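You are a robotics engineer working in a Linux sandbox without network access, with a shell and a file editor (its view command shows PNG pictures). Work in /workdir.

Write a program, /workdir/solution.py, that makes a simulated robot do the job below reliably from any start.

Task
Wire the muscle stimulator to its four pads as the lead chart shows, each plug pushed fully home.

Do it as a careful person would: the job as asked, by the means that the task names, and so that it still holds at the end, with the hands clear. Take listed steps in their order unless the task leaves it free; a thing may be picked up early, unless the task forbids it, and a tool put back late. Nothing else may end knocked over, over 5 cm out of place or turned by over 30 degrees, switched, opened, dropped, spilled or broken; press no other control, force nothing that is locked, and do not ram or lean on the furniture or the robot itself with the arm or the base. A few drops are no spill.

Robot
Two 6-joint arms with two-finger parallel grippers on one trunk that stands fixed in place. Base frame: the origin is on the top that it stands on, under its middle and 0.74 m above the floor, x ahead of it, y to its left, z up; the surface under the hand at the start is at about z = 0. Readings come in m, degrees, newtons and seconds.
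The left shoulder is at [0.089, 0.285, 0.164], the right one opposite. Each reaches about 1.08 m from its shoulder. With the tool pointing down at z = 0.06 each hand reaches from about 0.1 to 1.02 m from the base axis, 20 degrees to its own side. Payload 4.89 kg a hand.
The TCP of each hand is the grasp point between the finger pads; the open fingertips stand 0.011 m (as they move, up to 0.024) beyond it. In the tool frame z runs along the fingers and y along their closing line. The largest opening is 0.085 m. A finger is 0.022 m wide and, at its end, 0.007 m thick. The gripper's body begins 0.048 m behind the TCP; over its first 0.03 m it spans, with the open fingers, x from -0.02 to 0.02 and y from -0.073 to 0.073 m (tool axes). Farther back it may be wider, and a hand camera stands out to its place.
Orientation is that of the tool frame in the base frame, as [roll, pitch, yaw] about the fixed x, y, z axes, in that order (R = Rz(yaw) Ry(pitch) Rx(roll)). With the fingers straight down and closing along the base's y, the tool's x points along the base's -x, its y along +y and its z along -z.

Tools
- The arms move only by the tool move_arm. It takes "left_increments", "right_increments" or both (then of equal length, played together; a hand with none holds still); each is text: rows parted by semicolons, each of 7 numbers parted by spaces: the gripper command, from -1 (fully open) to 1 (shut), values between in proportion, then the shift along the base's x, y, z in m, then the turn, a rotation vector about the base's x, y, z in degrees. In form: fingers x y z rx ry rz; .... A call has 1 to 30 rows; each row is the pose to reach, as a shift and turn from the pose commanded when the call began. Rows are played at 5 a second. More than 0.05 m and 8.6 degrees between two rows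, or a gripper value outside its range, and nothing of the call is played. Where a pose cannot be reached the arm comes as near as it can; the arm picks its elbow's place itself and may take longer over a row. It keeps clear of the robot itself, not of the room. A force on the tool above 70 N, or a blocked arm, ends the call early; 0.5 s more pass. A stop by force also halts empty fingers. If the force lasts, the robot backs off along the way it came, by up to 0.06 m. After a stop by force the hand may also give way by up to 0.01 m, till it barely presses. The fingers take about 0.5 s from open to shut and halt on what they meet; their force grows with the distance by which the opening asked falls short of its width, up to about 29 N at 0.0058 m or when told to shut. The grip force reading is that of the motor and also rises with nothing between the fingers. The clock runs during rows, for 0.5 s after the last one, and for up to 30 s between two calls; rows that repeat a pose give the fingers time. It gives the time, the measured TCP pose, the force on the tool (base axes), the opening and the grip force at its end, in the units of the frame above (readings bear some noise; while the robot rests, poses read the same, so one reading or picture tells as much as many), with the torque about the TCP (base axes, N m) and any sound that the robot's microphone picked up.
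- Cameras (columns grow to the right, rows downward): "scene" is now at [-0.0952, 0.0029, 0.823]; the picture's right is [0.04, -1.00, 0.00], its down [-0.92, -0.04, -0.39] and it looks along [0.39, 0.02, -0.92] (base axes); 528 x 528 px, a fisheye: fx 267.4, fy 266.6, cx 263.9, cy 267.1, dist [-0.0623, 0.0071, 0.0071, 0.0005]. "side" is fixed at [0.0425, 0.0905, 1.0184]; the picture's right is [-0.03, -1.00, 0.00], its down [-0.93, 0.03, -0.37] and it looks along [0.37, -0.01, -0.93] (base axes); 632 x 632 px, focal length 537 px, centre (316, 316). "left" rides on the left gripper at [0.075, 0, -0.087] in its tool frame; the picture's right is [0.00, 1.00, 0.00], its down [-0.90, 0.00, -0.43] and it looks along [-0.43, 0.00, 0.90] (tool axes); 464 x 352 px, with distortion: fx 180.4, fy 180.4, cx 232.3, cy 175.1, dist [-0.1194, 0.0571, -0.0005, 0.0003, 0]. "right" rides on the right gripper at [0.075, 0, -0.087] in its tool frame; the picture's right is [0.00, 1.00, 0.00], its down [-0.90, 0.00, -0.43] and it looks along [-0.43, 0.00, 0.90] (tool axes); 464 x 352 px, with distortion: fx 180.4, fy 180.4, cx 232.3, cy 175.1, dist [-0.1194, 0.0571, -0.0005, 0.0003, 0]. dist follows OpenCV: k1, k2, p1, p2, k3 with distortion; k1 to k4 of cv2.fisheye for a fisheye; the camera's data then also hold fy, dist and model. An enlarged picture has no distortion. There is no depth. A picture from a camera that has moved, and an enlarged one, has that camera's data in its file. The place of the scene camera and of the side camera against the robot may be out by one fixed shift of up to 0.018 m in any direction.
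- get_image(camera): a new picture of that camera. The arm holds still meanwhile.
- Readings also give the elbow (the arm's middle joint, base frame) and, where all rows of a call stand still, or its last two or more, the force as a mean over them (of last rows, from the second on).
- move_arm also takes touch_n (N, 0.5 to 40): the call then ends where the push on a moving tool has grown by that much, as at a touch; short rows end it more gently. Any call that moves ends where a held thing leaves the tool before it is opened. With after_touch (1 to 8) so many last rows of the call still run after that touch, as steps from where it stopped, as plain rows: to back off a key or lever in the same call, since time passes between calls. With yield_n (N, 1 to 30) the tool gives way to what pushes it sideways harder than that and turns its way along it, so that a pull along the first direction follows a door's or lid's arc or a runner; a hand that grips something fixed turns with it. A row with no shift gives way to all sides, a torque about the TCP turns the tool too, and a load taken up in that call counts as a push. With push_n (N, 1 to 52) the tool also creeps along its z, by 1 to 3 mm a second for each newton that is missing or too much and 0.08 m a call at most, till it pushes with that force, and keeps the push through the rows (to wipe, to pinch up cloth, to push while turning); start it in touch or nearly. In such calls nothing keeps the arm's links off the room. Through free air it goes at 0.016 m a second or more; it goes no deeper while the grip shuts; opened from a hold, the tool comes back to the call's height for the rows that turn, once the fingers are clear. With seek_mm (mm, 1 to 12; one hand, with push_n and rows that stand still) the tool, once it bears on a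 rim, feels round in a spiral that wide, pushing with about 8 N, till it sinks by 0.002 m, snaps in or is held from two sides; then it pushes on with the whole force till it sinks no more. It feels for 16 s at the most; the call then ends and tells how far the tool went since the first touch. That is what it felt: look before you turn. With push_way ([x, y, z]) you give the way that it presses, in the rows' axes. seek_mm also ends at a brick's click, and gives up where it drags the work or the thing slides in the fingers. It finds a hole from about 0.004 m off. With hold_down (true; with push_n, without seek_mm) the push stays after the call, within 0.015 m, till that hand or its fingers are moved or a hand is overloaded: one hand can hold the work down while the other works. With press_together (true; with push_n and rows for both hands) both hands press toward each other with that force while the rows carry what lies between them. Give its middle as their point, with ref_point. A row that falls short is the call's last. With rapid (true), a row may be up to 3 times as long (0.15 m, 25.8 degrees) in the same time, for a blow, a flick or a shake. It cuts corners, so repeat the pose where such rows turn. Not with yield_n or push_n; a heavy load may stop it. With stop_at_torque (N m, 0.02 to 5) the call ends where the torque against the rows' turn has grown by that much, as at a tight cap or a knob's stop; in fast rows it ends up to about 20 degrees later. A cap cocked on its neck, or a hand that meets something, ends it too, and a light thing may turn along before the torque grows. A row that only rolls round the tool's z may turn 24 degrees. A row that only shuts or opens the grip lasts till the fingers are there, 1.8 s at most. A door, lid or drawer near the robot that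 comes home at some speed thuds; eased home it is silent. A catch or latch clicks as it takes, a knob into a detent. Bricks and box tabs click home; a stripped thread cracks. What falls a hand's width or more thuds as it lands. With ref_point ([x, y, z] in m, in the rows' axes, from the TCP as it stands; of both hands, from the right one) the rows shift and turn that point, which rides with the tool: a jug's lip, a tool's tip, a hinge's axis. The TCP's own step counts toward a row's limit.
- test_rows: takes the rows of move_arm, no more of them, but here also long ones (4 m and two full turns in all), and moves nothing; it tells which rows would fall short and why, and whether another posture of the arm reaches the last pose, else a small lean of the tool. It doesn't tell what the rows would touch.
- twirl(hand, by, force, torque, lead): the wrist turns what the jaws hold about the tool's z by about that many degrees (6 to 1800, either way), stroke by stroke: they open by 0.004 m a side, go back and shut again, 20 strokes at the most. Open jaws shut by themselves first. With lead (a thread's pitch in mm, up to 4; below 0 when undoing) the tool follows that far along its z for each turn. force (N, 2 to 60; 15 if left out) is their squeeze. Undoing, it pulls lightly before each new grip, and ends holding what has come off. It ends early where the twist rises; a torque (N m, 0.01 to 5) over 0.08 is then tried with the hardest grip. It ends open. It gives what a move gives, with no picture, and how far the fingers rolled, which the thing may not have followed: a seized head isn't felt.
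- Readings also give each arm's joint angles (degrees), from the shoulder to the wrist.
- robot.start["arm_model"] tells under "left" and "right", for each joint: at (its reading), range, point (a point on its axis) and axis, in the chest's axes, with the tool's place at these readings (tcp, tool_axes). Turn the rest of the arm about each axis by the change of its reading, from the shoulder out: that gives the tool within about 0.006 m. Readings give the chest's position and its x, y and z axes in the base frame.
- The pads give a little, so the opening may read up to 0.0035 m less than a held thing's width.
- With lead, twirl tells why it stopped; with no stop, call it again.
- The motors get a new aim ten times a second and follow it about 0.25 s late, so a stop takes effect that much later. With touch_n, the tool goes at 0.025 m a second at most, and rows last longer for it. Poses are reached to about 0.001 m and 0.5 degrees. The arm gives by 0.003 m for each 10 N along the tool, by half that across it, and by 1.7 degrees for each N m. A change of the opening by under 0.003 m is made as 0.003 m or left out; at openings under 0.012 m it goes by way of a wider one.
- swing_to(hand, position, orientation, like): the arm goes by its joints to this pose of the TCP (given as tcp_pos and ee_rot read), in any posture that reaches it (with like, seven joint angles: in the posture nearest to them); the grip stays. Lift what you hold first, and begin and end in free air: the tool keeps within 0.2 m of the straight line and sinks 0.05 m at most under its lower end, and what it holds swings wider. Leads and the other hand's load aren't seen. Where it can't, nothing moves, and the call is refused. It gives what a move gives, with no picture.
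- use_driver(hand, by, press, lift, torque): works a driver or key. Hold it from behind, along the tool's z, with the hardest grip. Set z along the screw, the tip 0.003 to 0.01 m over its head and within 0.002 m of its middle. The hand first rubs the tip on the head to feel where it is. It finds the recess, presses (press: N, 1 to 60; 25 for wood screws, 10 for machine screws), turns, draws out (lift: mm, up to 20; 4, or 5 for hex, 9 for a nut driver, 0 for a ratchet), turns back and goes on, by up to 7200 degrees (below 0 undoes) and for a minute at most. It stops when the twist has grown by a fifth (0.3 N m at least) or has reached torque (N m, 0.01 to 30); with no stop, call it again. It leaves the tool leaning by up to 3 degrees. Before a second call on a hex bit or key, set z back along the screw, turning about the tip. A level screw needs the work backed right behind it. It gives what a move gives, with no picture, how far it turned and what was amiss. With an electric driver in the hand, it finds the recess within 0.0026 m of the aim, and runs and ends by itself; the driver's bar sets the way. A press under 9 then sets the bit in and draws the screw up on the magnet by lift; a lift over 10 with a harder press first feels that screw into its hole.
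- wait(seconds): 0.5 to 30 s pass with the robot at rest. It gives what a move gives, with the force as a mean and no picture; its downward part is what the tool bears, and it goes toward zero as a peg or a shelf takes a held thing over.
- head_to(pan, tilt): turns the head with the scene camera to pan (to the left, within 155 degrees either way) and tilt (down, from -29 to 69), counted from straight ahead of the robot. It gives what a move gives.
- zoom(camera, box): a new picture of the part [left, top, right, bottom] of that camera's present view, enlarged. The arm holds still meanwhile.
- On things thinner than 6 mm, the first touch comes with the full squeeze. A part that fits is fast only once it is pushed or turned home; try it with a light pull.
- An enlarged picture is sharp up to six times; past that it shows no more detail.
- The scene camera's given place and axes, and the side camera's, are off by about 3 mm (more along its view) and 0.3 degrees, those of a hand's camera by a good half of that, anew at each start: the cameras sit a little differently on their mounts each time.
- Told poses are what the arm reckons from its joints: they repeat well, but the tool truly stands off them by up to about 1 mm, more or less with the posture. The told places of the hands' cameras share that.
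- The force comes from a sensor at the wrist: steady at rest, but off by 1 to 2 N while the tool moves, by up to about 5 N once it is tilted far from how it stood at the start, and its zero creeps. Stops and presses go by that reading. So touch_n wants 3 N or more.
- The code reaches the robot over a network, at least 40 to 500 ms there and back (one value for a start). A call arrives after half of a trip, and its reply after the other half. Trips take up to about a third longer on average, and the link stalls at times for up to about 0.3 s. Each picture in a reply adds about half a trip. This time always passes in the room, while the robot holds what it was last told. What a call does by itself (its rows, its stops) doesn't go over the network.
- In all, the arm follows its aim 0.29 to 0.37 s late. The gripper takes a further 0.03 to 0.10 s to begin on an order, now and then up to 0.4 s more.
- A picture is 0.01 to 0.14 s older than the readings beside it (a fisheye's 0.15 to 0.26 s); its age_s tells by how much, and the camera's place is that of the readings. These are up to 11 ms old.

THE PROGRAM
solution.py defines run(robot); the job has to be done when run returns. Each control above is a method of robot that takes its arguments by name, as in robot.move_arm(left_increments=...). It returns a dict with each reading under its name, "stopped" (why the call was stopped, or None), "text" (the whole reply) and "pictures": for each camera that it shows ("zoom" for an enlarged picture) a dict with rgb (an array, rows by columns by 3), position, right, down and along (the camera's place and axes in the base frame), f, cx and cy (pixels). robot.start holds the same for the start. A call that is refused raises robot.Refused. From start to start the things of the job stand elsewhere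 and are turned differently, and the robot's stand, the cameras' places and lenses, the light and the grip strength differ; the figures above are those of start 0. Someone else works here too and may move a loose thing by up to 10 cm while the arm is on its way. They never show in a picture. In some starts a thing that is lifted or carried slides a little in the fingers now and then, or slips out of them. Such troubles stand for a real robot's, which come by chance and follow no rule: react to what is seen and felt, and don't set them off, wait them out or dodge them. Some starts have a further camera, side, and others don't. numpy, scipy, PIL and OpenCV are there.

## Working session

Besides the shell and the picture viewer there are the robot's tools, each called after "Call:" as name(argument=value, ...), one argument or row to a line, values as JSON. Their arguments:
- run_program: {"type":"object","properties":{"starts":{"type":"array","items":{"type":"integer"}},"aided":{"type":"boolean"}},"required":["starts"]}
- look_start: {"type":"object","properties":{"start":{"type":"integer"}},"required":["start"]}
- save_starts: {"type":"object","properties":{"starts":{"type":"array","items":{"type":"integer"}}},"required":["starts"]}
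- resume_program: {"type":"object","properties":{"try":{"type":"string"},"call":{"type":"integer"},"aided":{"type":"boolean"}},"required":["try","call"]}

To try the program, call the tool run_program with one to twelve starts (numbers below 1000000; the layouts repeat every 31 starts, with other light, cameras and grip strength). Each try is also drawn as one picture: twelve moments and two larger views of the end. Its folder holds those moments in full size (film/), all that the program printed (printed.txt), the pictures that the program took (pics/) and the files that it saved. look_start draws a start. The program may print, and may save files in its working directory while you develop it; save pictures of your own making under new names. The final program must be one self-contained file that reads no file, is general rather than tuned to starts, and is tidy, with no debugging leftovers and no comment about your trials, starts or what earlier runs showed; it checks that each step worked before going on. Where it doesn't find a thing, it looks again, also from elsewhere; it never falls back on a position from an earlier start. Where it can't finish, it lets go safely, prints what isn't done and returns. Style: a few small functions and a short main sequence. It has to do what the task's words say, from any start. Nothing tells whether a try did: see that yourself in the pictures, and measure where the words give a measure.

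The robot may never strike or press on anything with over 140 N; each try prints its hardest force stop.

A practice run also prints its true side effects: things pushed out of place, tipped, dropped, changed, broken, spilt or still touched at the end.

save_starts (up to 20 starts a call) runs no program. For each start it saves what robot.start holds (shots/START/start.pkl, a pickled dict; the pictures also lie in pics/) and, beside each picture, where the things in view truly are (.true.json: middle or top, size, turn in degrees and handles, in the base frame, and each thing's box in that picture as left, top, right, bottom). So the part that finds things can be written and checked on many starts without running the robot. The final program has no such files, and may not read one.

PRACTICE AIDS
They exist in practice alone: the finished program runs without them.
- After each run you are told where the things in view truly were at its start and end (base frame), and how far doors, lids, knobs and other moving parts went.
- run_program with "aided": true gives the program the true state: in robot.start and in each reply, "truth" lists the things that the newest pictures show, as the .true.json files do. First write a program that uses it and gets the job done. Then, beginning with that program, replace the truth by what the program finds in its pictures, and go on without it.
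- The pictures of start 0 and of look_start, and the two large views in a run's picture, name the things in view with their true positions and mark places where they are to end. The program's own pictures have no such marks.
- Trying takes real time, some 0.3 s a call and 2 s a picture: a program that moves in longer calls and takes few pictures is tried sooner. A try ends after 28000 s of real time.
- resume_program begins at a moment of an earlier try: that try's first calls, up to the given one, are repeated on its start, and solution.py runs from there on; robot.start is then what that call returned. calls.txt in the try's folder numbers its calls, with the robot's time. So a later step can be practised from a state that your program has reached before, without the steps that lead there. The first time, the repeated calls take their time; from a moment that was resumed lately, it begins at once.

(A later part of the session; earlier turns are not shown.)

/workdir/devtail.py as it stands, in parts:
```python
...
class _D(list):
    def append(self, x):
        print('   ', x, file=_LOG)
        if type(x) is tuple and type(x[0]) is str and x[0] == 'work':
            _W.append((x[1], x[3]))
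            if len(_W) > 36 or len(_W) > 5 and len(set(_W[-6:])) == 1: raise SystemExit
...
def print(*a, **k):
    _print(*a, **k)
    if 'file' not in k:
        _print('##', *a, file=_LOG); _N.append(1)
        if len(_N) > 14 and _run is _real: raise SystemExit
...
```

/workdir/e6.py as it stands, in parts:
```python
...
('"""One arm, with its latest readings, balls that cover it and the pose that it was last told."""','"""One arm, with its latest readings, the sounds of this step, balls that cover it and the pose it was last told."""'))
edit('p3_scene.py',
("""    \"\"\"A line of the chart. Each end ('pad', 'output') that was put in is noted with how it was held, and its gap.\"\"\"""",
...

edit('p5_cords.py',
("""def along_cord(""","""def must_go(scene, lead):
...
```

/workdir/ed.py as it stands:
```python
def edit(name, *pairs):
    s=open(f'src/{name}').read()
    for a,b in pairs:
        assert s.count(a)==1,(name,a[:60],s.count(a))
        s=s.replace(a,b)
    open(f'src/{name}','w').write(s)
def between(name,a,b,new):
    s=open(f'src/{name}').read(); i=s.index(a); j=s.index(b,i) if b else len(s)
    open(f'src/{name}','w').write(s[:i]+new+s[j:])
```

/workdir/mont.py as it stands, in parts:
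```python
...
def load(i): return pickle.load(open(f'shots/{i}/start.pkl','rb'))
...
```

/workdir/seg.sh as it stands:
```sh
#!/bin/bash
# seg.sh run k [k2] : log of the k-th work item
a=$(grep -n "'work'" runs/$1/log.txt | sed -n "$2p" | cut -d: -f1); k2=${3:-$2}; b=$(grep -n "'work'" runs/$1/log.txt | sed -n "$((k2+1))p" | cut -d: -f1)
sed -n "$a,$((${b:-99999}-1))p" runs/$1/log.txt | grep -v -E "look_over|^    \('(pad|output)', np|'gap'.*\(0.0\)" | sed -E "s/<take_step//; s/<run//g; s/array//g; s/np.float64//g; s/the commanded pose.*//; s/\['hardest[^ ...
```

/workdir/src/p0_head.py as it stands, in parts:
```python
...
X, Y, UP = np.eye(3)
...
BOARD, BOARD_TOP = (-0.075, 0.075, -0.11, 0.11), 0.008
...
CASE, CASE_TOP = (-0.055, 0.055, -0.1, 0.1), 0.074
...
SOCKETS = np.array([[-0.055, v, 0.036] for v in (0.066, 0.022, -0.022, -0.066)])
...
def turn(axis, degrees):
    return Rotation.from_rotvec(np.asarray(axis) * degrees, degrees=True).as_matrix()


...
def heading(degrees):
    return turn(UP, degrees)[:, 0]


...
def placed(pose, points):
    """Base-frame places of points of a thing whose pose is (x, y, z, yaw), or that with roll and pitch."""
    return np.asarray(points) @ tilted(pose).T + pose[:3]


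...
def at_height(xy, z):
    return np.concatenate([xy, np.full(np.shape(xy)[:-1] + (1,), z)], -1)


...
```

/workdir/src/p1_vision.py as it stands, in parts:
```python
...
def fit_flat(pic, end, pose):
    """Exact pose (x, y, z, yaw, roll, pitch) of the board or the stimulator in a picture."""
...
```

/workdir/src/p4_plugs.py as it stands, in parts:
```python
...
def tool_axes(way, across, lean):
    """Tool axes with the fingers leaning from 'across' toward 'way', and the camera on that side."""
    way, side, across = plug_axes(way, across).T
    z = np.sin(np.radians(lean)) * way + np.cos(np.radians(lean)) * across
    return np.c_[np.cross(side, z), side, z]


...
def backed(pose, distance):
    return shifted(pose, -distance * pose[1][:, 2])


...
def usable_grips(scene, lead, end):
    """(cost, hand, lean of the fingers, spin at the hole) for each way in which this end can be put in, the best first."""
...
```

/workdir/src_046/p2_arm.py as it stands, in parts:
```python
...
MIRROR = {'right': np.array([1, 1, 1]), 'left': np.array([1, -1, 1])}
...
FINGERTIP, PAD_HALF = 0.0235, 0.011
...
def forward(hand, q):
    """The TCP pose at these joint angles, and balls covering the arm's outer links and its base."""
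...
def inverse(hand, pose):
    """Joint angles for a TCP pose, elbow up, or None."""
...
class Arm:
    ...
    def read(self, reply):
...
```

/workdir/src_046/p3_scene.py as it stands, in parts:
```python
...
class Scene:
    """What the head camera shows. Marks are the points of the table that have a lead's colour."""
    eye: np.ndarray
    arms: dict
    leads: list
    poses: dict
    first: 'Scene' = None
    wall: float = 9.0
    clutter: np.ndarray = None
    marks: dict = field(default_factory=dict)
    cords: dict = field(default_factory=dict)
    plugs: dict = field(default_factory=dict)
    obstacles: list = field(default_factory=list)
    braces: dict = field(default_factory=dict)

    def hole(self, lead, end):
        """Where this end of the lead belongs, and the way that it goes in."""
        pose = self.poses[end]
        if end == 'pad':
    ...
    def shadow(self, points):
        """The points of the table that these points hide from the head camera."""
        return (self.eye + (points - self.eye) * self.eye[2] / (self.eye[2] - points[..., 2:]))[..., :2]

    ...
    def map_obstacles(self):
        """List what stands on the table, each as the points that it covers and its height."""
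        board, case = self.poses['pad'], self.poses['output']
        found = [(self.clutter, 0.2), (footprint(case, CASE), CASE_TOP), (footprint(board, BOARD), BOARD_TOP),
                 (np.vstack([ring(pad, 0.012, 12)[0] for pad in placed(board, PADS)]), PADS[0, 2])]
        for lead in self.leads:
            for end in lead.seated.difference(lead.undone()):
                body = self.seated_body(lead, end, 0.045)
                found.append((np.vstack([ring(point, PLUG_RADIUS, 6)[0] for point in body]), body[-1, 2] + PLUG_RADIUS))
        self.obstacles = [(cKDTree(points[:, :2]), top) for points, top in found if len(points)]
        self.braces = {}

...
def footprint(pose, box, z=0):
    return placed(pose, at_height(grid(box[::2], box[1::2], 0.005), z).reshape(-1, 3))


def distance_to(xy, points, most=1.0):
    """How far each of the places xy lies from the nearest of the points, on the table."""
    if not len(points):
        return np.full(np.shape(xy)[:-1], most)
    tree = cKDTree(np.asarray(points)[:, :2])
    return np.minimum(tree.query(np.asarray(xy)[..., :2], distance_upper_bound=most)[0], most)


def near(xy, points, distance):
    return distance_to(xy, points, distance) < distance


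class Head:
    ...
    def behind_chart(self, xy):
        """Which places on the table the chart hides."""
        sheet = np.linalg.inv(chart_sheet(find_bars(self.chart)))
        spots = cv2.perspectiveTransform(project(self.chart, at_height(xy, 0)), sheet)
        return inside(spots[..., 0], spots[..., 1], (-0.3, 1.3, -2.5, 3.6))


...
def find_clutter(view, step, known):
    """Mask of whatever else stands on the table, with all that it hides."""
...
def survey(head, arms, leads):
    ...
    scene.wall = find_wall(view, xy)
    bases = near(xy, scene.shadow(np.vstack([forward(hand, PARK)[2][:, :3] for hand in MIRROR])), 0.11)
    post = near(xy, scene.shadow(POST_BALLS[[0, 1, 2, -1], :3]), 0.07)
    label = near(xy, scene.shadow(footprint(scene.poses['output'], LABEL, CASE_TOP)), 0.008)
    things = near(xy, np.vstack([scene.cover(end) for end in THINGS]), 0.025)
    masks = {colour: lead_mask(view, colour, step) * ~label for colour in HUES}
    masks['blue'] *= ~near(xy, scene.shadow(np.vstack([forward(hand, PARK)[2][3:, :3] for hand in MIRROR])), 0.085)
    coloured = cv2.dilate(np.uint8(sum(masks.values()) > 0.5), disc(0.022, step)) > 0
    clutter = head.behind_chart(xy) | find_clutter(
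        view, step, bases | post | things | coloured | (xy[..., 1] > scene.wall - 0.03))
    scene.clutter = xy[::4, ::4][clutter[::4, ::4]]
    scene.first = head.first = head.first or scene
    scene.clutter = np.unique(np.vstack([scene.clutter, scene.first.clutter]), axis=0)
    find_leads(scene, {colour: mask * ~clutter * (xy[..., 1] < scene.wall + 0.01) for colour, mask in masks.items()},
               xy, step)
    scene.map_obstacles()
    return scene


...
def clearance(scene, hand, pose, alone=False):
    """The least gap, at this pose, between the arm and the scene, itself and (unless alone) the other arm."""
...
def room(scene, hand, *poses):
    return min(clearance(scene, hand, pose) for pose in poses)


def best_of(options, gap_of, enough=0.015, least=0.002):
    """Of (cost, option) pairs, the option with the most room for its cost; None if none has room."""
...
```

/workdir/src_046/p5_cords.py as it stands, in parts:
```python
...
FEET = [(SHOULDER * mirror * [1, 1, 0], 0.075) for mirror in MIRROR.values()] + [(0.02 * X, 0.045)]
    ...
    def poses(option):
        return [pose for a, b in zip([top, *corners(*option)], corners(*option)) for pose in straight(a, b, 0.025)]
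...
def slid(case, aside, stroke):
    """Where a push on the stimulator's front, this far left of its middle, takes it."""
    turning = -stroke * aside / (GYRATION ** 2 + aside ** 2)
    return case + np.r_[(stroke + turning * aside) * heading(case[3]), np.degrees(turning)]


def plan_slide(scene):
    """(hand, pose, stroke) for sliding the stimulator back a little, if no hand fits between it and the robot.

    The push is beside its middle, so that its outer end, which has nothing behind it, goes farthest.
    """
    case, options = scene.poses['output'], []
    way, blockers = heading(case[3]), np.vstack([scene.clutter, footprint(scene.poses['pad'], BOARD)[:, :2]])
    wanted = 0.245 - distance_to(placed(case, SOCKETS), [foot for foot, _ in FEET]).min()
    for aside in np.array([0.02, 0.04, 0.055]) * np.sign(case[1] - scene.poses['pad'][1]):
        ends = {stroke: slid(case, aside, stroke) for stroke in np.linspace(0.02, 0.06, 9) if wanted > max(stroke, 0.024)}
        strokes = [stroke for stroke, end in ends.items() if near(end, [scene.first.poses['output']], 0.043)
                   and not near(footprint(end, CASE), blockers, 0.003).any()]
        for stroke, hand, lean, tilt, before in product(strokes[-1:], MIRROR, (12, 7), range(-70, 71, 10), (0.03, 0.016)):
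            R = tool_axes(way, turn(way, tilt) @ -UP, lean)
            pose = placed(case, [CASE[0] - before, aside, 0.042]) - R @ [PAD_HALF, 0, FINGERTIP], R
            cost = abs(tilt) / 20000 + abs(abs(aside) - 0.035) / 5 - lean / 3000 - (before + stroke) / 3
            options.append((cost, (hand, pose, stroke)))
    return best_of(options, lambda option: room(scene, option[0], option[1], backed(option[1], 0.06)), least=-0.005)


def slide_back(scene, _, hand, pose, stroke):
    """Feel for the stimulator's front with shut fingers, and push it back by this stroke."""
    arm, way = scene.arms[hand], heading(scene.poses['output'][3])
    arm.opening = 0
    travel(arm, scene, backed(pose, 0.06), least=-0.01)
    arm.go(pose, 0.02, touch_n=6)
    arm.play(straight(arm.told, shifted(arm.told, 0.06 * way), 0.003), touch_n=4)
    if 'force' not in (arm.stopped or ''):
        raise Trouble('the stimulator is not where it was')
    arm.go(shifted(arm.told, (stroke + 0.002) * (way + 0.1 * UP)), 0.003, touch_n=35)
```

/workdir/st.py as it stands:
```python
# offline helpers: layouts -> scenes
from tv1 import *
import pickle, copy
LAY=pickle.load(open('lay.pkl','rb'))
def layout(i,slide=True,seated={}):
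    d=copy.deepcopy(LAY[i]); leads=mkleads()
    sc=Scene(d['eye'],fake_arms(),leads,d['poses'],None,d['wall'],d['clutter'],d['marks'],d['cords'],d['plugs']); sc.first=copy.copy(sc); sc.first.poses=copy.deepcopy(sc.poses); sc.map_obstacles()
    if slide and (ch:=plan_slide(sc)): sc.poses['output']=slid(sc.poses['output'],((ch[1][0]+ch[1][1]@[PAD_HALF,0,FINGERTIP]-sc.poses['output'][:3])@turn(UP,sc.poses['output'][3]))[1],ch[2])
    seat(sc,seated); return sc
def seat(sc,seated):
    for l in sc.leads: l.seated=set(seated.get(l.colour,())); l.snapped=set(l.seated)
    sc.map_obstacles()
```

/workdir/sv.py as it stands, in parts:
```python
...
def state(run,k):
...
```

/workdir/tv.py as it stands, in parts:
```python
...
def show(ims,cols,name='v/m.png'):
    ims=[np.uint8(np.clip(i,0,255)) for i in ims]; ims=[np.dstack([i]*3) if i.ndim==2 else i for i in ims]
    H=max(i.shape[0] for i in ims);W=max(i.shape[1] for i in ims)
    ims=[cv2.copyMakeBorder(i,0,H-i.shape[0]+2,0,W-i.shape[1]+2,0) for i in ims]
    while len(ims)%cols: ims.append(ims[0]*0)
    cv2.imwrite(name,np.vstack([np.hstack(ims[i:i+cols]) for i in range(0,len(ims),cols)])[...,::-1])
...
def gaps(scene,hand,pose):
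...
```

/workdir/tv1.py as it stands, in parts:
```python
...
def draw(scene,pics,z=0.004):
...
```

View /workdir/v/m.png

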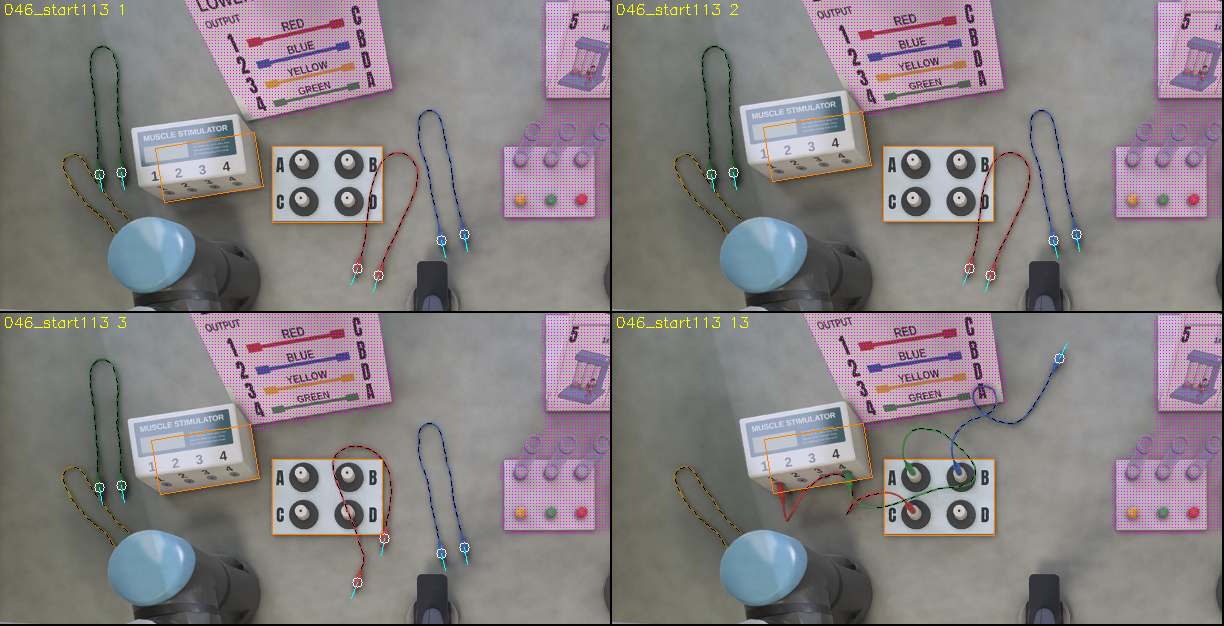

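```bash
cd /workdir && W=330 ./seg.sh 046_start113 13 14; python - <<'EOF'
import pickle,glob
seen={}
for n in (1,3,4,6,7,8):
    z=pickle.load(open(f'/workdir/runs/046_start113/z{n:03d}.pkl','rb'))
    for t in z['truth'] or []:
        if 'lead' not in t['name'] and 'plug' not in t['name'] or 'chart' in t['name']: seen[(t['name'],tuple(t['centre']))]=t
for t in seen.values():
    if t['centre'][0]<0.75: print({k:v for k,v in t.items() if k!='box'})
EOF
```

```text
 ('work', 'blue', ['output'], 'plug_in', ([ 0.5295, -0.0335, 0. , 330. ]), ('output', 'right', -20))
388 t937 travel<pick_plug<plug_in r [0.4702 0.0277 0.2285] [174, 15, -43] F [0.0, -0.9, 0.4] w 0.0257 0.0 ['stops so far: 1, the hardest at 70 N'] 
389 t939 travel<pick_plug<plug_in r [ 0.5465 -0.0429 0.1103] [-180, 20, -30] F [0.2, -1.0, 1.1] w 0.0257 0.0 ['stops so far: 1, the hardest at 70 N'] 
390 z102 look<sight<pick_plug right real 1214
391 t942 come_down<pick_plug<plug_in r [ 0.5241 -0.0231 0.0782] [-179, 19, -27] F [0.1, -1.2, 0.0] w 0.0257 0.0 row 3 (right hand): the arm was blocked (forearm on something outside); the com
## blue lead: the right arm did not get there: stopped in row 3 (right hand): the arm was blocked (forearm on something outside); 
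392 t944 grip<release<let_go r [ 0.5242 -0.0232 0.0782] [-179, 19, -27] F [-0.1, -1.0, 0.0] w 0.0257 0.0 
393 t946 let_go<withdraw r [ 0.5377 -0.0319 0.1962] [-179, 19, -27] F [0.2, -0.7, 0.0] w 0.0257 0.0 
394 t950 rise<retire<withdraw r [ 0.5381 -0.0311 0.2599] [-179, 19, -27] F [-0.1, -0.7, 0.1] w 0.0257 0.1 
395 t955 travel<retire<withdraw r [-0.0252 -0.1799 0.662 ] [179, 0, -96] F [0.4, -0.8, 0.6] w 0.0257 0.1 
396 t956 travel<retire<withdraw r [-0.0395 -0.2139 0.6718] [180, 0, -100] F [0.7, -0.9, 0.9] w 0.0257 0.1 
 ('state', {'red': ['output', 'pad'], 'blue': ['pad'], 'yellow': [], 'green': ['output', 'pad']})
 ('work', 'blue', ['output'], 'plug_in', ([ 0.5295, -0.0335, 0. , 330. ]), ('output', 'right', -20))
400 t967 travel<pick_plug<plug_in r [0.4928 0.0131 0.199 ] [175, 16, -40] F [-0.1, -0.7, 0.4] w 0.0257 0.0 
401 t968 travel<pick_plug<plug_in r [ 0.5461 -0.0432 0.1108] [-180, 20, -30] F [-0.1, -0.7, 0.7] w 0.0257 0.0 
402 z106 look<sight<pick_plug right real 1242
403 t971 come_down<pick_plug<plug_in r [ 0.5231 -0.0257 0.0576] [-179, 19, -27] F [0.3, -0.7, 0.3] w 0.0257 0.0 
## blue lead: the right arm did not get there: None
404 t972 grip<release<let_go r [ 0.5194 -0.0279 0.0477] [180, 20, -27] F [0.1, -1.0, 0.1] w 0.0257 0.1 
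405 t974 let_go<withdraw r [ 0.5353 -0.0355 0.1649] [-180, 20, -27] F [0.3, -0.7, 0.0] w 0.0257 0.1 
406 t979 rise<retire<withdraw r [ 0.5346 -0.036 0.2598] [-180, 20, -27] F [0.2, -0.9, -0.2] w 0.0257 0.0 
407 t985 travel<retire<withdraw r [-0.0393 -0.2139 0.6722] [180, 0, -100] F [0.3, -0.8, 0.4] w 0.0257 0.1 
 ('landing', 'right', ([ 0.495 , -0.0155, 0. , 150. ]), (0, 0), (0.03895085599062678), (([ 0.465, -0.065, 0. , 150. ]), 0))
 ('state', {'red': ['output', 'pad'], 'blue': ['pad'], 'yellow': [], 'green': ['output', 'pad']})
```

```bash
cd /workdir && ls shots | tr '\n' ' '; ls shots/20/pics 2>/dev/null; cat > q.py <<'EOF'
from sv import *
import json
np.set_printoptions(precision=3,suppress=True,linewidth=200)
seen={}
for f in glob.glob('shots/20/pics/*.true.json'):
    d=json.load(open(f))
    for t in (d if isinstance(d,list) else d.get('things',d)):
        if 'plug' not in t['name'] and 'centre' in t and t['centre'][0]<0.8: seen[(t['name'],tuple(t['centre']))]=t
for t in seen.values(): print({k:v for k,v in t.items() if k not in('box','corners')})
sc,pics=state('046_start113',13)
pose=(np.array([0.5241,-0.0231,0.0782]),Rotation.from_euler('xyz',[-179,19,-27],degrees=True).as_matrix())
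q=inverse('right',pose); print(q); _,links,base=forward('right',q); print(links); print(gaps(sc,'right',pose), clearance(sc,'right',pose))
EOF
python q.py
```

```text
0 1 10 11 12 13 14 15 16 17 18 19 2 20 3 4 5 6 7 8 9 000_left.json
000_left.png
000_left.true.json
000_right.json
000_right.png
000_right.true.json
000_scene.json
000_scene.png
000_scene.true.json
000_side.json
000_side.png
000_side.true.json
{'name': 'red lead', 'centre': [0.214, 0.085, 0.006], 'top_z': 0.011}
{'name': 'blue lead', 'centre': [0.287, -0.014, 0.002], 'top_z': 0.006}
{'name': 'yellow lead', 'centre': [0.218, 0.663, 0.002], 'top_z': 0.006}
{'name': 'green lead', 'centre': [0.42, 0.653, 0.002], 'top_z': 0.006}
{'name': 'lead chart', 'centre': [0.473, 0.238, 0.089], 'size': [0.3, 0.128, 0.179], 'yaw': -78.0, 'tilt': 0, 'foot_top_z': [0.0, 0.179]}
{'name': 'pad board', 'centre': [0.253, 0.209, 0.014], 'size': [0.22, 0.15, 0.028], 'yaw': -90.0, 'tilt': 0, 'foot_top_z': [0.0, 0.028]}
{'name': 'clear tube', 'centre': [0.295, -0.175, 0.064], 'size': [0.028, 0.028, 0.115], 'yaw': 180.0, 'tilt': 0, 'foot_top_z': [0.006, 0.121]}
{'name': 'clear tube', 'centre': [0.295, -0.235, 0.064], 'size': [0.028, 0.028, 0.115], 'yaw': 180.0, 'tilt': 0, 'foot_top_z': [0.006, 0.121]}
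[  21.81    27.958   94.712  110.653   75.14  -132.595]
[[ 0.592 -0.063  0.307  0.045]
 [ 0.547 -0.081  0.317  0.045]
 [ 0.502 -0.099  0.328  0.045]
 [ 0.525 -0.158  0.328  0.045]
 [ 0.541 -0.197  0.328  0.045]
 [ 0.556 -0.235  0.328  0.045]
 [ 0.551 -0.223  0.328  0.045]
 [ 0.508 -0.241  0.358  0.045]
 [ 0.464 -0.258  0.388  0.045]
 [ 0.42  -0.276  0.418  0.045]
 [ 0.376 -0.293  0.449  0.045]
 [ 0.333 -0.311  0.479  0.045]
 [ 0.289 -0.328  0.509  0.045]
 [ 0.245 -0.346  0.539  0.045]
 [ 0.245 -0.346  0.539  0.058]
 [ 0.218 -0.278  0.539  0.07 ]
 [ 0.19  -0.209  0.539  0.097]
 [ 0.167 -0.228  0.486  0.052]
 [ 0.141 -0.239  0.432  0.052]
 [ 0.114 -0.25   0.379  0.052]
 [ 0.088 -0.26   0.325  0.052]
 [ 0.062 -0.271  0.271  0.052]
 [ 0.035 -0.281  0.218  0.052]]
([22, 28, 95, 111, 75, -133], [843, 85, 61, 373, 220, 270, 387, 559, 274, 333, 435, 408, 334, 151, 354, 203]) 0.06128289142957001
```

```bash
cd /workdir && python - <<'EOF'
import cv2,numpy as np,os
ims=[]
for s in (20,14,0,3,7,9):
    ims.append(cv2.resize(cv2.imread(f'shots/{s}/pics/000_scene.png'),(528,528)))
cv2.imwrite('v/m.png',np.vstack([np.hstack(ims[:3]),np.hstack(ims[3:])]))
EOF
```

```text
(no output)
```

View /workdir/v/m.png

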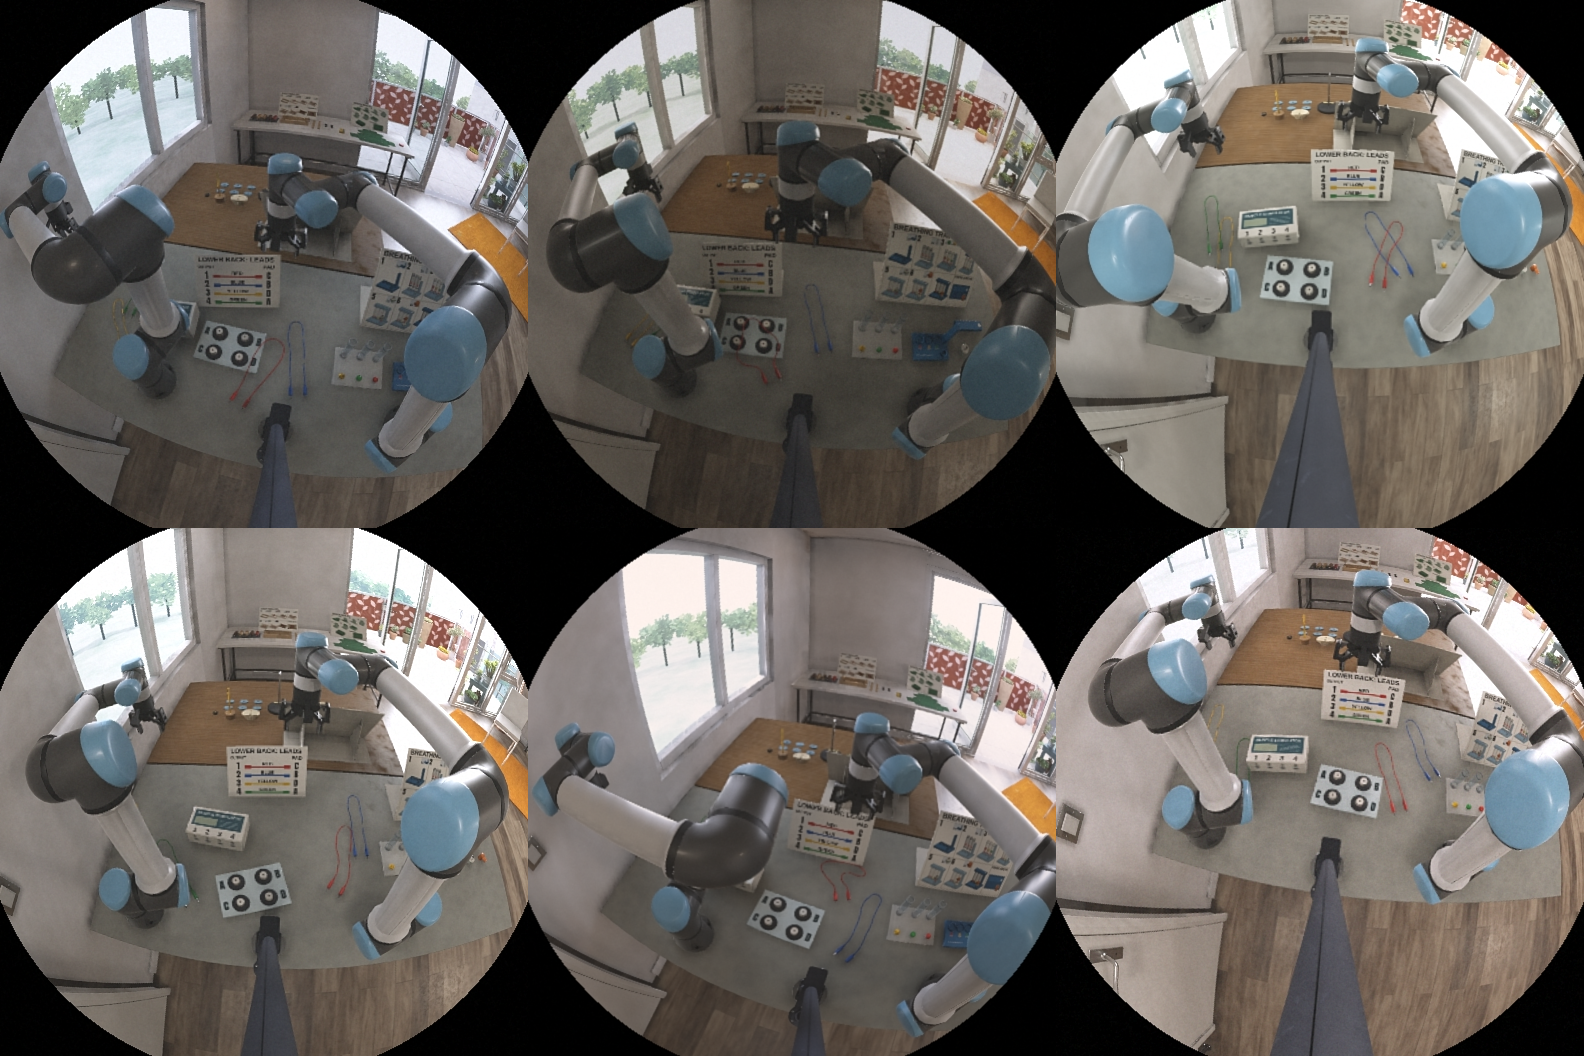

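```bash
cd /workdir && cat > q.py <<'EOF'
from sv import *
np.set_printoptions(precision=3,suppress=True,linewidth=200)
sc,pics=state('046_start113',1)
case=sc.poses['output']; way=heading(case[3]); print(case)
for aside in (0.02,0.04,0.055,0.07,0.085):
  for hand in MIRROR:
    res=[]
    for lean,tilt,before in product((12,7,2),range(-70,71,10),(0.03,0.016)):
        R = tool_axes(way, turn(way, tilt) @ -UP, lean)
        pose = placed(case, [CASE[0] - before, aside, 0.042]) - R @ [PAD_HALF, 0, FINGERTIP], R
        res.append((round(room(sc,hand,pose,backed(pose,0.06)),4),lean,tilt,before))
    print(aside,hand,sorted(res)[::-1][:3], slid(case,aside,0.05))
EOF
python q.py; cat st1.py
```

```text
[0.286 0.442 0.    9.   ]
0.02 right [(np.float64(0.0063), 2, 50, 0.016), (np.float64(0.0048), 2, 60, 0.03), (np.float64(0.0031), 2, 60, 0.016)] [ 0.332  0.449  0.    -0.51 ]
0.02 left [(np.float64(0.0031), 2, 60, 0.016), (np.float64(0.0008), 2, 60, 0.03), (np.float64(-0.0099), 12, 70, 0.016)] [ 0.332  0.449  0.    -0.51 ]
0.04 right [(np.float64(0.0031), 2, 60, 0.016), (np.float64(-0.0014), 2, 50, 0.016), (np.float64(-0.0059), 7, 60, 0.016)] [ 0.324  0.448  0.    -6.86 ]
0.04 left [(np.float64(-0.015), 2, 70, 0.016), (np.float64(-0.0236), 2, 70, 0.03), (np.float64(-0.0295), 2, -70, 0.016)] [ 0.324  0.448  0.    -6.86 ]
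0.055 right [(np.float64(0.0017), 2, 60, 0.016), (np.float64(-0.0067), 2, 50, 0.016), (np.float64(-0.0126), 2, 40, 0.016)] [ 0.318  0.447  0.    -9.215]
0.055 left [(np.float64(0.0055), 2, -70, 0.016), (np.float64(0.0008), 2, -70, 0.03), (np.float64(-0.0179), 7, -70, 0.016)] [ 0.318  0.447  0.    -9.215]
0.07 right [(np.float64(-0.0039), 2, 60, 0.016), (np.float64(-0.0112), 2, 50, 0.016), (np.float64(-0.0184), 2, 40, 0.016)] [  0.312   0.446   0.    -10.053]
0.07 left [(np.float64(0.0162), 2, -70, 0.016), (np.float64(0.012), 2, -70, 0.03), (np.float64(0.0081), 7, -70, 0.016)] [  0.312   0.446   0.    -10.053]
0.085 right [(np.float64(-0.0089), 2, 60, 0.016), (np.float64(-0.0147), 2, 50, 0.016), (np.float64(-0.0231), 2, 40, 0.016)] [ 0.308  0.445  0.    -9.95 ]
0.085 left [(np.float64(0.0166), 7, -70, 0.016), (np.float64(0.0162), 2, -60, 0.016), (np.float64(0.0156), 7, -70, 0.03)] [ 0.308  0.445  0.    -9.95 ]
from st import *
for i in map(int,sys.argv[1:]):
    sc=layout(i); print('layout',i,sc.poses['pad'][[0,1,3]].round(2).tolist(),sc.poses['output'][[0,1,3]].round(3).tolist(),flush=True)
    for l in sc.leads:
        row=[]
        for name,seated in (('none',{}),('all',{m.colour:('pad','output') for m in sc.leads if m is not l}|{l.colour:('pad',)})):
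            seat(sc,seated)
            try: g=usable_grips(sc,l,'output'); row.append(' '.join(f'{h[0]}{le}:{c*1e3:.0f}' for c,h,le,s in g))
            except Trouble: row.append('NONE')
        print('  ',l.output+1,' | '.join(row),flush=True)
```

```bash
cd /workdir && cat > q.py <<'EOF'
from sv import *
from st import seat
np.set_printoptions(precision=3,suppress=True,linewidth=200)
sc,pics=state('046_start113',1)
for pose in ([0.329,0.449,0,10],[0.329,0.449,0,3],[0.329,0.449,0,-4],[0.318,0.447,0,-12],[0.329,0.449,0,-12]):
    sc.poses['output']=np.array(pose,float); print(pose, near(footprint(sc.poses['output'],CASE),sc.clutter,0.003).any())
    for l in sc.leads:
        seat(sc,{m.colour:('pad','output') for m in sc.leads if m is not l}|{l.colour:('pad',)})
        try: g=usable_grips(sc,l,'output'); row=' '.join(f'{h[0]}{le}:{c*1e3:.0f}' for c,h,le,s in g)
        except Trouble: row='NONE'
        print('  ',l.output+1,row,flush=True)
EOF
python q.py
```

```text
[0.329, 0.449, 0, 10] True
   1 l-20:7 l-12:7 l-5:15
   2 r-20:13
   3 r-5:11 r-20:12
   4 l7:6 r7:9 r-5:9 r-12:9 l16:11 r-20:11 r16:13
[0.329, 0.449, 0, 3] True
   1 l-5:4 l-12:6 l-20:7 l7:9
   2 r-20:13
   3 r-5:12 r-20:12
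   4 l7:6 r-5:10 r7:10 r-12:11 r-20:12
[0.329, 0.449, 0, -4] False
   1 l7:2 l-5:4 l-12:6 l-20:7 l16:7
   2 l-20:9 l-12:11
   3 l-20:9 r-20:12
   4 l-5:6 r-5:9 r-20:10 r-12:11 l-12:11 l7:14
[0.318, 0.447, 0, -12] False
   1 l7:1 l16:3 l-5:4 l-12:6 l-20:7
   2 l-5:9 l-20:9 l-12:9
   3 l-20:9
   4 l-12:11 r-20:11 l-20:13 l-5:17
[0.329, 0.449, 0, -12] False
   1 l7:1 l16:4 l-5:4 l-12:6 l-20:7
   2 l-5:9 l-20:11 r-20:13
   3 l-20:9 r-20:11
   4 r-12:10 l-12:10 r-20:11 l-20:13 l-5:17
```

```bash
cd /workdir && cat > q.py <<'EOF'
from sv import *
import os
np.set_printoptions(precision=3,suppress=True,linewidth=200)
for d in sorted(glob.glob('runs/04[256]*')):
    run=d[5:]; L=open(f'{d}/log.txt').read().split('\n')
    W=[l for l in L if "'work'" in l]
    for k,w in enumerate(W):
        if 'slide_back' not in w: continue
        i=L.index(w); S=[l for l in L[i:i+12] if re.search(r't\d+ slide_back',l)]
        def pose(l):
            m=re.search(r' ([lr]) \[([^\]]*)\] \[([^\]]*)\]',l); p=np.array(m.group(2).split(),float); R=Rotation.from_euler('xyz',eval(m.group(3)),degrees=True).as_matrix(); return m.group(1),p+R@[PAD_HALF,0,FINGERTIP],R
        def fine(k):
            sc,pics=state(run,k); return fit_flat(pics[1] if sc.poses['output'][1]<0.42 else pics[1],'output',sc.poses['output'])[:4]
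        try: a,b=fine(k+1),fine(k+2)
        except Exception as e: print(run,e); continue
        h,t0,R=pose(S[-2]); _,t1,_=pose(S[-1]); aside=((t0-a[:3])@turn(UP,a[3]))[1]; s=np.linalg.norm((t1-t0)[:2])
        print(run,h,'aside %.3f stroke %.3f'%(aside,s),'lean %.0f'%np.degrees(np.arcsin(R[:,2]@heading(a[3]))),a,b-a,'model',slid(a,aside,s)-a)
EOF
python q.py
```

```text
042_start16 r aside 0.001 stroke 0.026 lean -0 [ 0.329  0.391  0.003 -3.677] [ 0.024 -0.    -0.     5.972] model [ 0.026 -0.002  0.    -0.206]
042_start51 r aside 0.001 stroke 0.029 lean 1 [0.286 0.444 0.    7.261] [ 0.026  0.003 -0.     6.291] model [ 0.028  0.004  0.    -0.417]
045_start36 r aside 0.053 stroke 0.038 lean -1 [0.316 0.395 0.001 2.134] [ 0.036  0.006 -0.     4.818] model [  0.025   0.001   0.    -13.705]
045_start37 l aside 0.021 stroke 0.039 lean 11 [ 0.293  0.49   0.001 -2.727] [ 0.038 -0.003 -0.001 -6.15 ] model [ 0.036 -0.002  0.    -7.75 ]
045_start50 l aside 0.020 stroke 0.039 lean 12 [ 0.305  0.352 -0.002 -0.114] [ 0.037 -0.002  0.    -6.339] model [ 0.036 -0.     0.    -7.43 ]
045_start82 r aside 0.060 stroke 0.038 lean 1 [0.288 0.446 0.001 7.112] [ 0.035  0.005 -0.     3.111] model [  0.023   0.003   0.    -14.003]
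046_start113 r aside 0.020 stroke 0.041 lean 6 [0.285 0.443 0.001 7.582] [ 0.042  0.006 -0.     0.871] model [ 0.038  0.005  0.    -8.027]
046_start76 l aside 0.040 stroke 0.020 lean 8 [0.333 0.442 0.001 2.203] [ 0.013 -0.002  0.    -9.119] model [ 0.015  0.001  0.    -6.24 ]
```

```bash
cd /workdir && cat > q.py <<'EOF'
from ed import *
between('p5_cords.py','def plan_slide','def slide_back','''def plan_slide(scene):
    """(hand, pose, stroke) for sliding the stimulator back a little, if no hand fits between it and the robot.

    Its outer end, which has nothing behind it, should go farthest. The inner hand lies along its front and cannot turn it.
    """
    case, first, options = scene.poses['output'], scene.first.poses['output'], []
    way, outer = heading(case[3]), np.sign(case[1] - scene.poses['pad'][1])
    blockers = np.vstack([scene.clutter, footprint(scene.poses['pad'], BOARD)[:, :2]])
    wanted = 0.245 - distance_to(placed(case, SOCKETS), [foot for foot, _ in FEET]).min()
    for hand, aside, stroke in product(MIRROR, outer * np.array([0.02, 0.04, 0.055, 0.07]), np.linspace(0.02, 0.06, 9)):
        end = slid(case, aside * (MIRROR[hand][1] != outer), stroke)
        if wanted < max(stroke, 0.024) or not near(end, [first], 0.043) or abs(end[3] - first[3]) > 17 \\
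                or near(footprint(end, CASE), blockers, 0.003).any():
            continue
        outcome = abs(end[3] + 7 * outer) / 1000 - (end - case)[:3] @ way / 3 + abs(aside) / 50
        for lean, tilt, before in product((12, 7), range(-70, 71, 10), (0.03, 0.016)):
            R = tool_axes(way, turn(way, tilt) @ -UP, lean)
            pose = placed(case, [CASE[0] - before, aside, 0.042]) - R @ [PAD_HALF, 0, FINGERTIP], R
            options.append((outcome + abs(tilt) / 20000 - lean / 3000 - before / 3, (hand, pose, stroke)))
    return best_of(options, lambda option: room(scene, option[0], option[1], backed(option[1], 0.06)), 0.01, -0.005)


''')
edit('p3_scene.py',
("    clutter: np.ndarray = None\n","    clutter: np.ndarray = None\n    tall: np.ndarray = None\n"),
("found = [(self.clutter, 0.2), (footprint(case, CASE), CASE_TOP), (footprint(board, BOARD), BOARD_TOP),\n",
 "found = [(self.clutter, 0.2), (self.tall, 0.32), (footprint(case, CASE), CASE_TOP), (footprint(board, BOARD), BOARD_TOP),\n"),
("""    clutter = head.behind_chart(xy) | find_clutter(
        view, step, bases | post | things | coloured | (xy[..., 1] > scene.wall - 0.03))
""","""    chart = head.behind_chart(xy)
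    clutter = chart | find_clutter(view, step, bases | post | things | coloured | (xy[..., 1] > scene.wall - 0.03))
"""),
("""    scene.clutter = np.unique(np.vstack([scene.clutter, scene.first.clutter]), axis=0)
""","""    scene.clutter = np.unique(np.vstack([scene.clutter, scene.first.clutter]), axis=0)
    topless = scene.shadow(at_height(scene.clutter, 0.2))[:, 0] > xy[..., 0].max()  # Its top is not surveyed.
    scene.tall = scene.clutter[topless & ~near(scene.clutter, xy[::4, ::4][chart[::4, ::4]], 0.08)]
"""))
EOF
python q.py; sed -i 's/d\[.wall.\],d\[.clutter.\],/d["wall"],d["clutter"],np.zeros((0,2)),/' st.py; cat > q.py <<'EOF'
from sv import *
np.set_printoptions(precision=3,suppress=True,linewidth=200)
ims=[]
for run in ('046_start113','046_start76','045_start36','045_start37','045_start50','042_start16','046_start32','046_start40'):
    sc,pics=state(run,1); sc.first=Scene(sc.eye,None,None,dict(sc.poses)); im=draw(sc,pics)
    for p in sc.tall: cv2.circle(im,(int(round((1.0-p[1])/0.002)),int(round((0.66-p[0])/0.002))),1,(0,255,0),-1)
    ims.append(im[:250]); print(run,sc.poses['output'])
    for k in range(3):
        t=time.time(); ch=plan_slide(sc)
        if not ch: break
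        case=sc.poses['output']; aside=((ch[1][0]+ch[1][1]@[PAD_HALF,0,FINGERTIP]-case[:3])@turn(UP,case[3]))[1]
        sc.poses['output']=slid(case,aside*(ch[0]=='left'),ch[2]); print('  ',ch[0],round(aside,3),ch[2],round(room(sc,ch[0],ch[1]),4),sc.poses['output'],round(time.time()-t,1)); sc.map_obstacles()
show(ims,2)
EOF
python q.py
```

```text
046_start113 [0.286 0.442 0.    9.   ]
   left 0.07 0.039999999999999994 0.0038 [ 0.307  0.445  0.    -6.243] 1.0
046_start76 [0.334 0.442 0.    3.   ]
   left 0.055 0.02 0.0184 [ 0.347  0.443  0.    -4.286] 0.1
045_start36 [0.316 0.396 0.    3.   ]
   left 0.02 0.045 0.0076 [ 0.358  0.398  0.    -5.559] 0.4
045_start37 [ 0.292  0.49   0.    -3.   ]
   left 0.02 0.045 0.0222 [  0.334   0.488   0.    -11.559] 0.5
045_start50 [0.304 0.352 0.    0.   ]
   left 0.02 0.045 0.0097 [ 0.346  0.352  0.    -8.559] 0.4
042_start16 [ 0.33   0.392  0.    -3.   ]
   left 0.07 0.02 0.0131 [  0.341   0.391   0.    -10.621] 0.7
046_start32 [0.366 0.414 0.    9.   ]
046_start40 [0.35 0.22 0.   6.  ]
```

View /workdir/v/m.png

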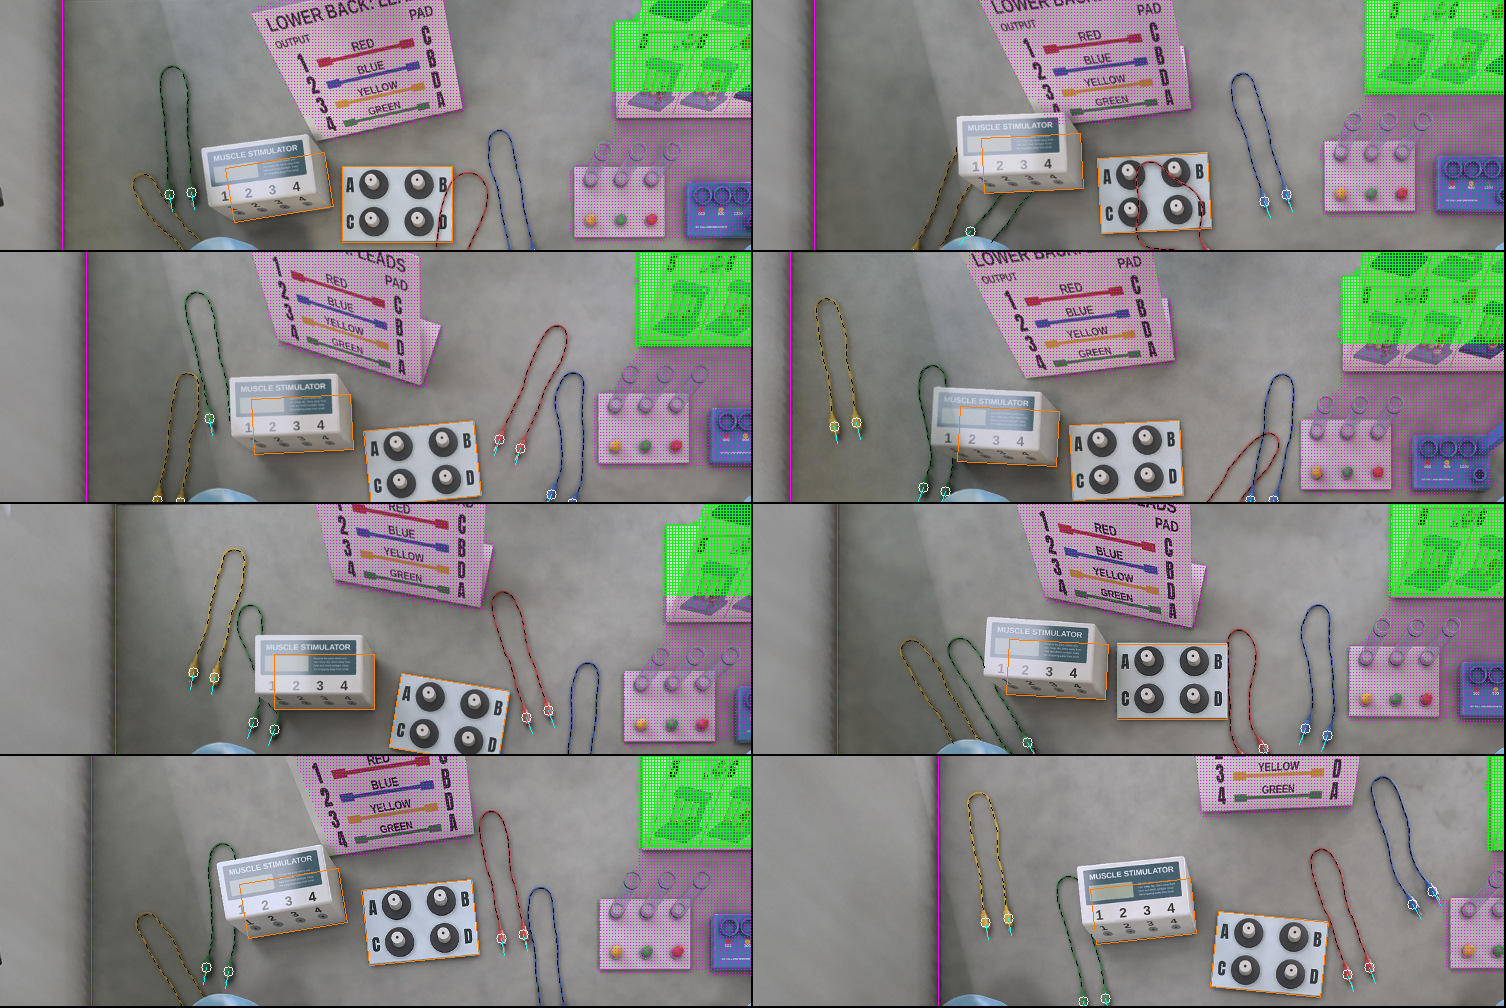

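```bash
cd /workdir && cat > q.py <<'EOF'
from sv import *
from st import seat
np.set_printoptions(precision=3,suppress=True,linewidth=200)
cases={'046_start113':([0.307,0.445,0,-6],[0.327,0.443,0,-6],[0.32,0.444,0,-12]),'042_start16':([0.341,0.391,0,-10.6],[0.353,0.391,0,0],[0.353,0.391,0,-7]),
'045_start36':([0.358,0.398,0,-5],[0.358,0.398,0,5]),'045_start37':([0.334,0.488,0,-11],)}
for run in sys.argv[1:]:
  sc,pics=state(run,1)
  for pose in cases[run]:
    sc.poses['output']=np.array(pose,float); print(run,pose, near(footprint(sc.poses['output'],CASE),sc.clutter,0.003).any())
    for l in sc.leads:
        seat(sc,{m.colour:('pad','output') for m in sc.leads if m is not l}|{l.colour:('pad',)})
        try: g=usable_grips(sc,l,'output'); row=' '.join(f'{h[0]}{le}:{c*1e3:.0f}' for c,h,le,s in g)
        except Trouble: row='NONE'
        print('  ',l.output+1,row,flush=True)
EOF
python q.py 046_start113 045_start37 > a.txt & python q.py 042_start16 045_start36 > b.txt; wait; cat a.txt b.txt
```

```text
046_start113 [0.307, 0.445, 0, -6] False
   1 l7:4 l-5:4 l-12:6 l-20:7 l16:9
   2 l-20:11
   3 l-20:12
   4 l-12:7 l-5:8 r-20:12 r-12:14 l-20:14 r-5:14
046_start113 [0.327, 0.443, 0, -6] False
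   1 l7:3 l-5:4 l-12:6 l16:6 l-20:7
   2 l-20:9
   3 l-20:9 r-20:12
   4 l-5:7 r-12:8 r-20:9 l-12:10 r-5:11
046_start113 [0.32, 0.444, 0, -12] False
   1 l7:1 l16:4 l-5:4 l-12:6 l-20:7
   2 l-5:9 l-20:9 l-12:9
   3 l-20:9 r-20:13
   4 l-12:10 r-20:11 r-12:12 l-20:13 l-5:14
045_start37 [0.334, 0.488, 0, -11] False
   1 l16:1 l7:3 l-5:7 l-12:8 l-20:9
   2 l7:4 l-5:7 l-12:8 l-20:9 l16:11
   3 l-5:9 l-20:9 l-12:9 r-20:13
   4 r-20:13 l-20:13
042_start16 [0.341, 0.391, 0, -10.6] False
   1 l7:4 l-5:4 l-12:6 l-20:7 l16:13
   2 l-12:8 l-20:9 r-20:11
   3 l-12:8 r-5:9 l-20:9 r-20:9 r-12:11
   4 r7:4 l-5:4 r-5:4 l7:6 l-12:6 r-12:6 r-20:7 l-20:13 l16:14
042_start16 [0.353, 0.391, 0, 0] False
   1 l-5:6 l-12:6 l-20:7
   2 l-12:8 r-5:9 l-20:9 r-12:10 r-20:12
   3 r7:6 l-5:7 r-5:7 l-12:8 l-20:9 r-20:9 r-12:9
   4 r7:1 l7:2 r-5:4 r16:5 r-12:7 r-20:8 l16:8 l-5:9
042_start16 [0.353, 0.391, 0, -7] False
   1 l-5:4 l7:5 l-12:6 l-20:7
   2 l-12:8 l-5:8 l-20:9 r-12:10 r-5:10 r-20:11
   3 l-5:7 l-12:8 r7:8 r-5:8 l-20:9 r-20:9 r-12:9
   4 r7:3 l7:4 r-5:4 l-5:6 r-12:6 r-20:7 l16:7 r16:8 l-12:9 l-20:13
045_start36 [0.358, 0.398, 0, -5] False
   1 l7:4 l-5:4 l-12:6 l-20:7
   2 l-12:8 l-5:8 l-20:9 r-12:11 r-20:12
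   3 l-5:6 l-12:8 r-5:8 r7:8 l-20:9 r-12:9 r-20:10
   4 r7:1 l7:4 r-5:4 r-12:6 l16:7 r-20:8 r16:8 l-5:8 l-20:13
045_start36 [0.358, 0.398, 0, 5] False
   1 l-12:6 l-20:7 l-5:10
   2 l-12:8 l-20:9 l-5:10 r-5:10 r-12:11 r-20:12
   3 l-5:6 r7:6 r-5:7 r-12:8 r16:8 l-12:9 l-20:11 r-20:11
   4 r7:1 l7:2 r16:2 l16:4 r-5:5 r-12:8 r-20:9
```

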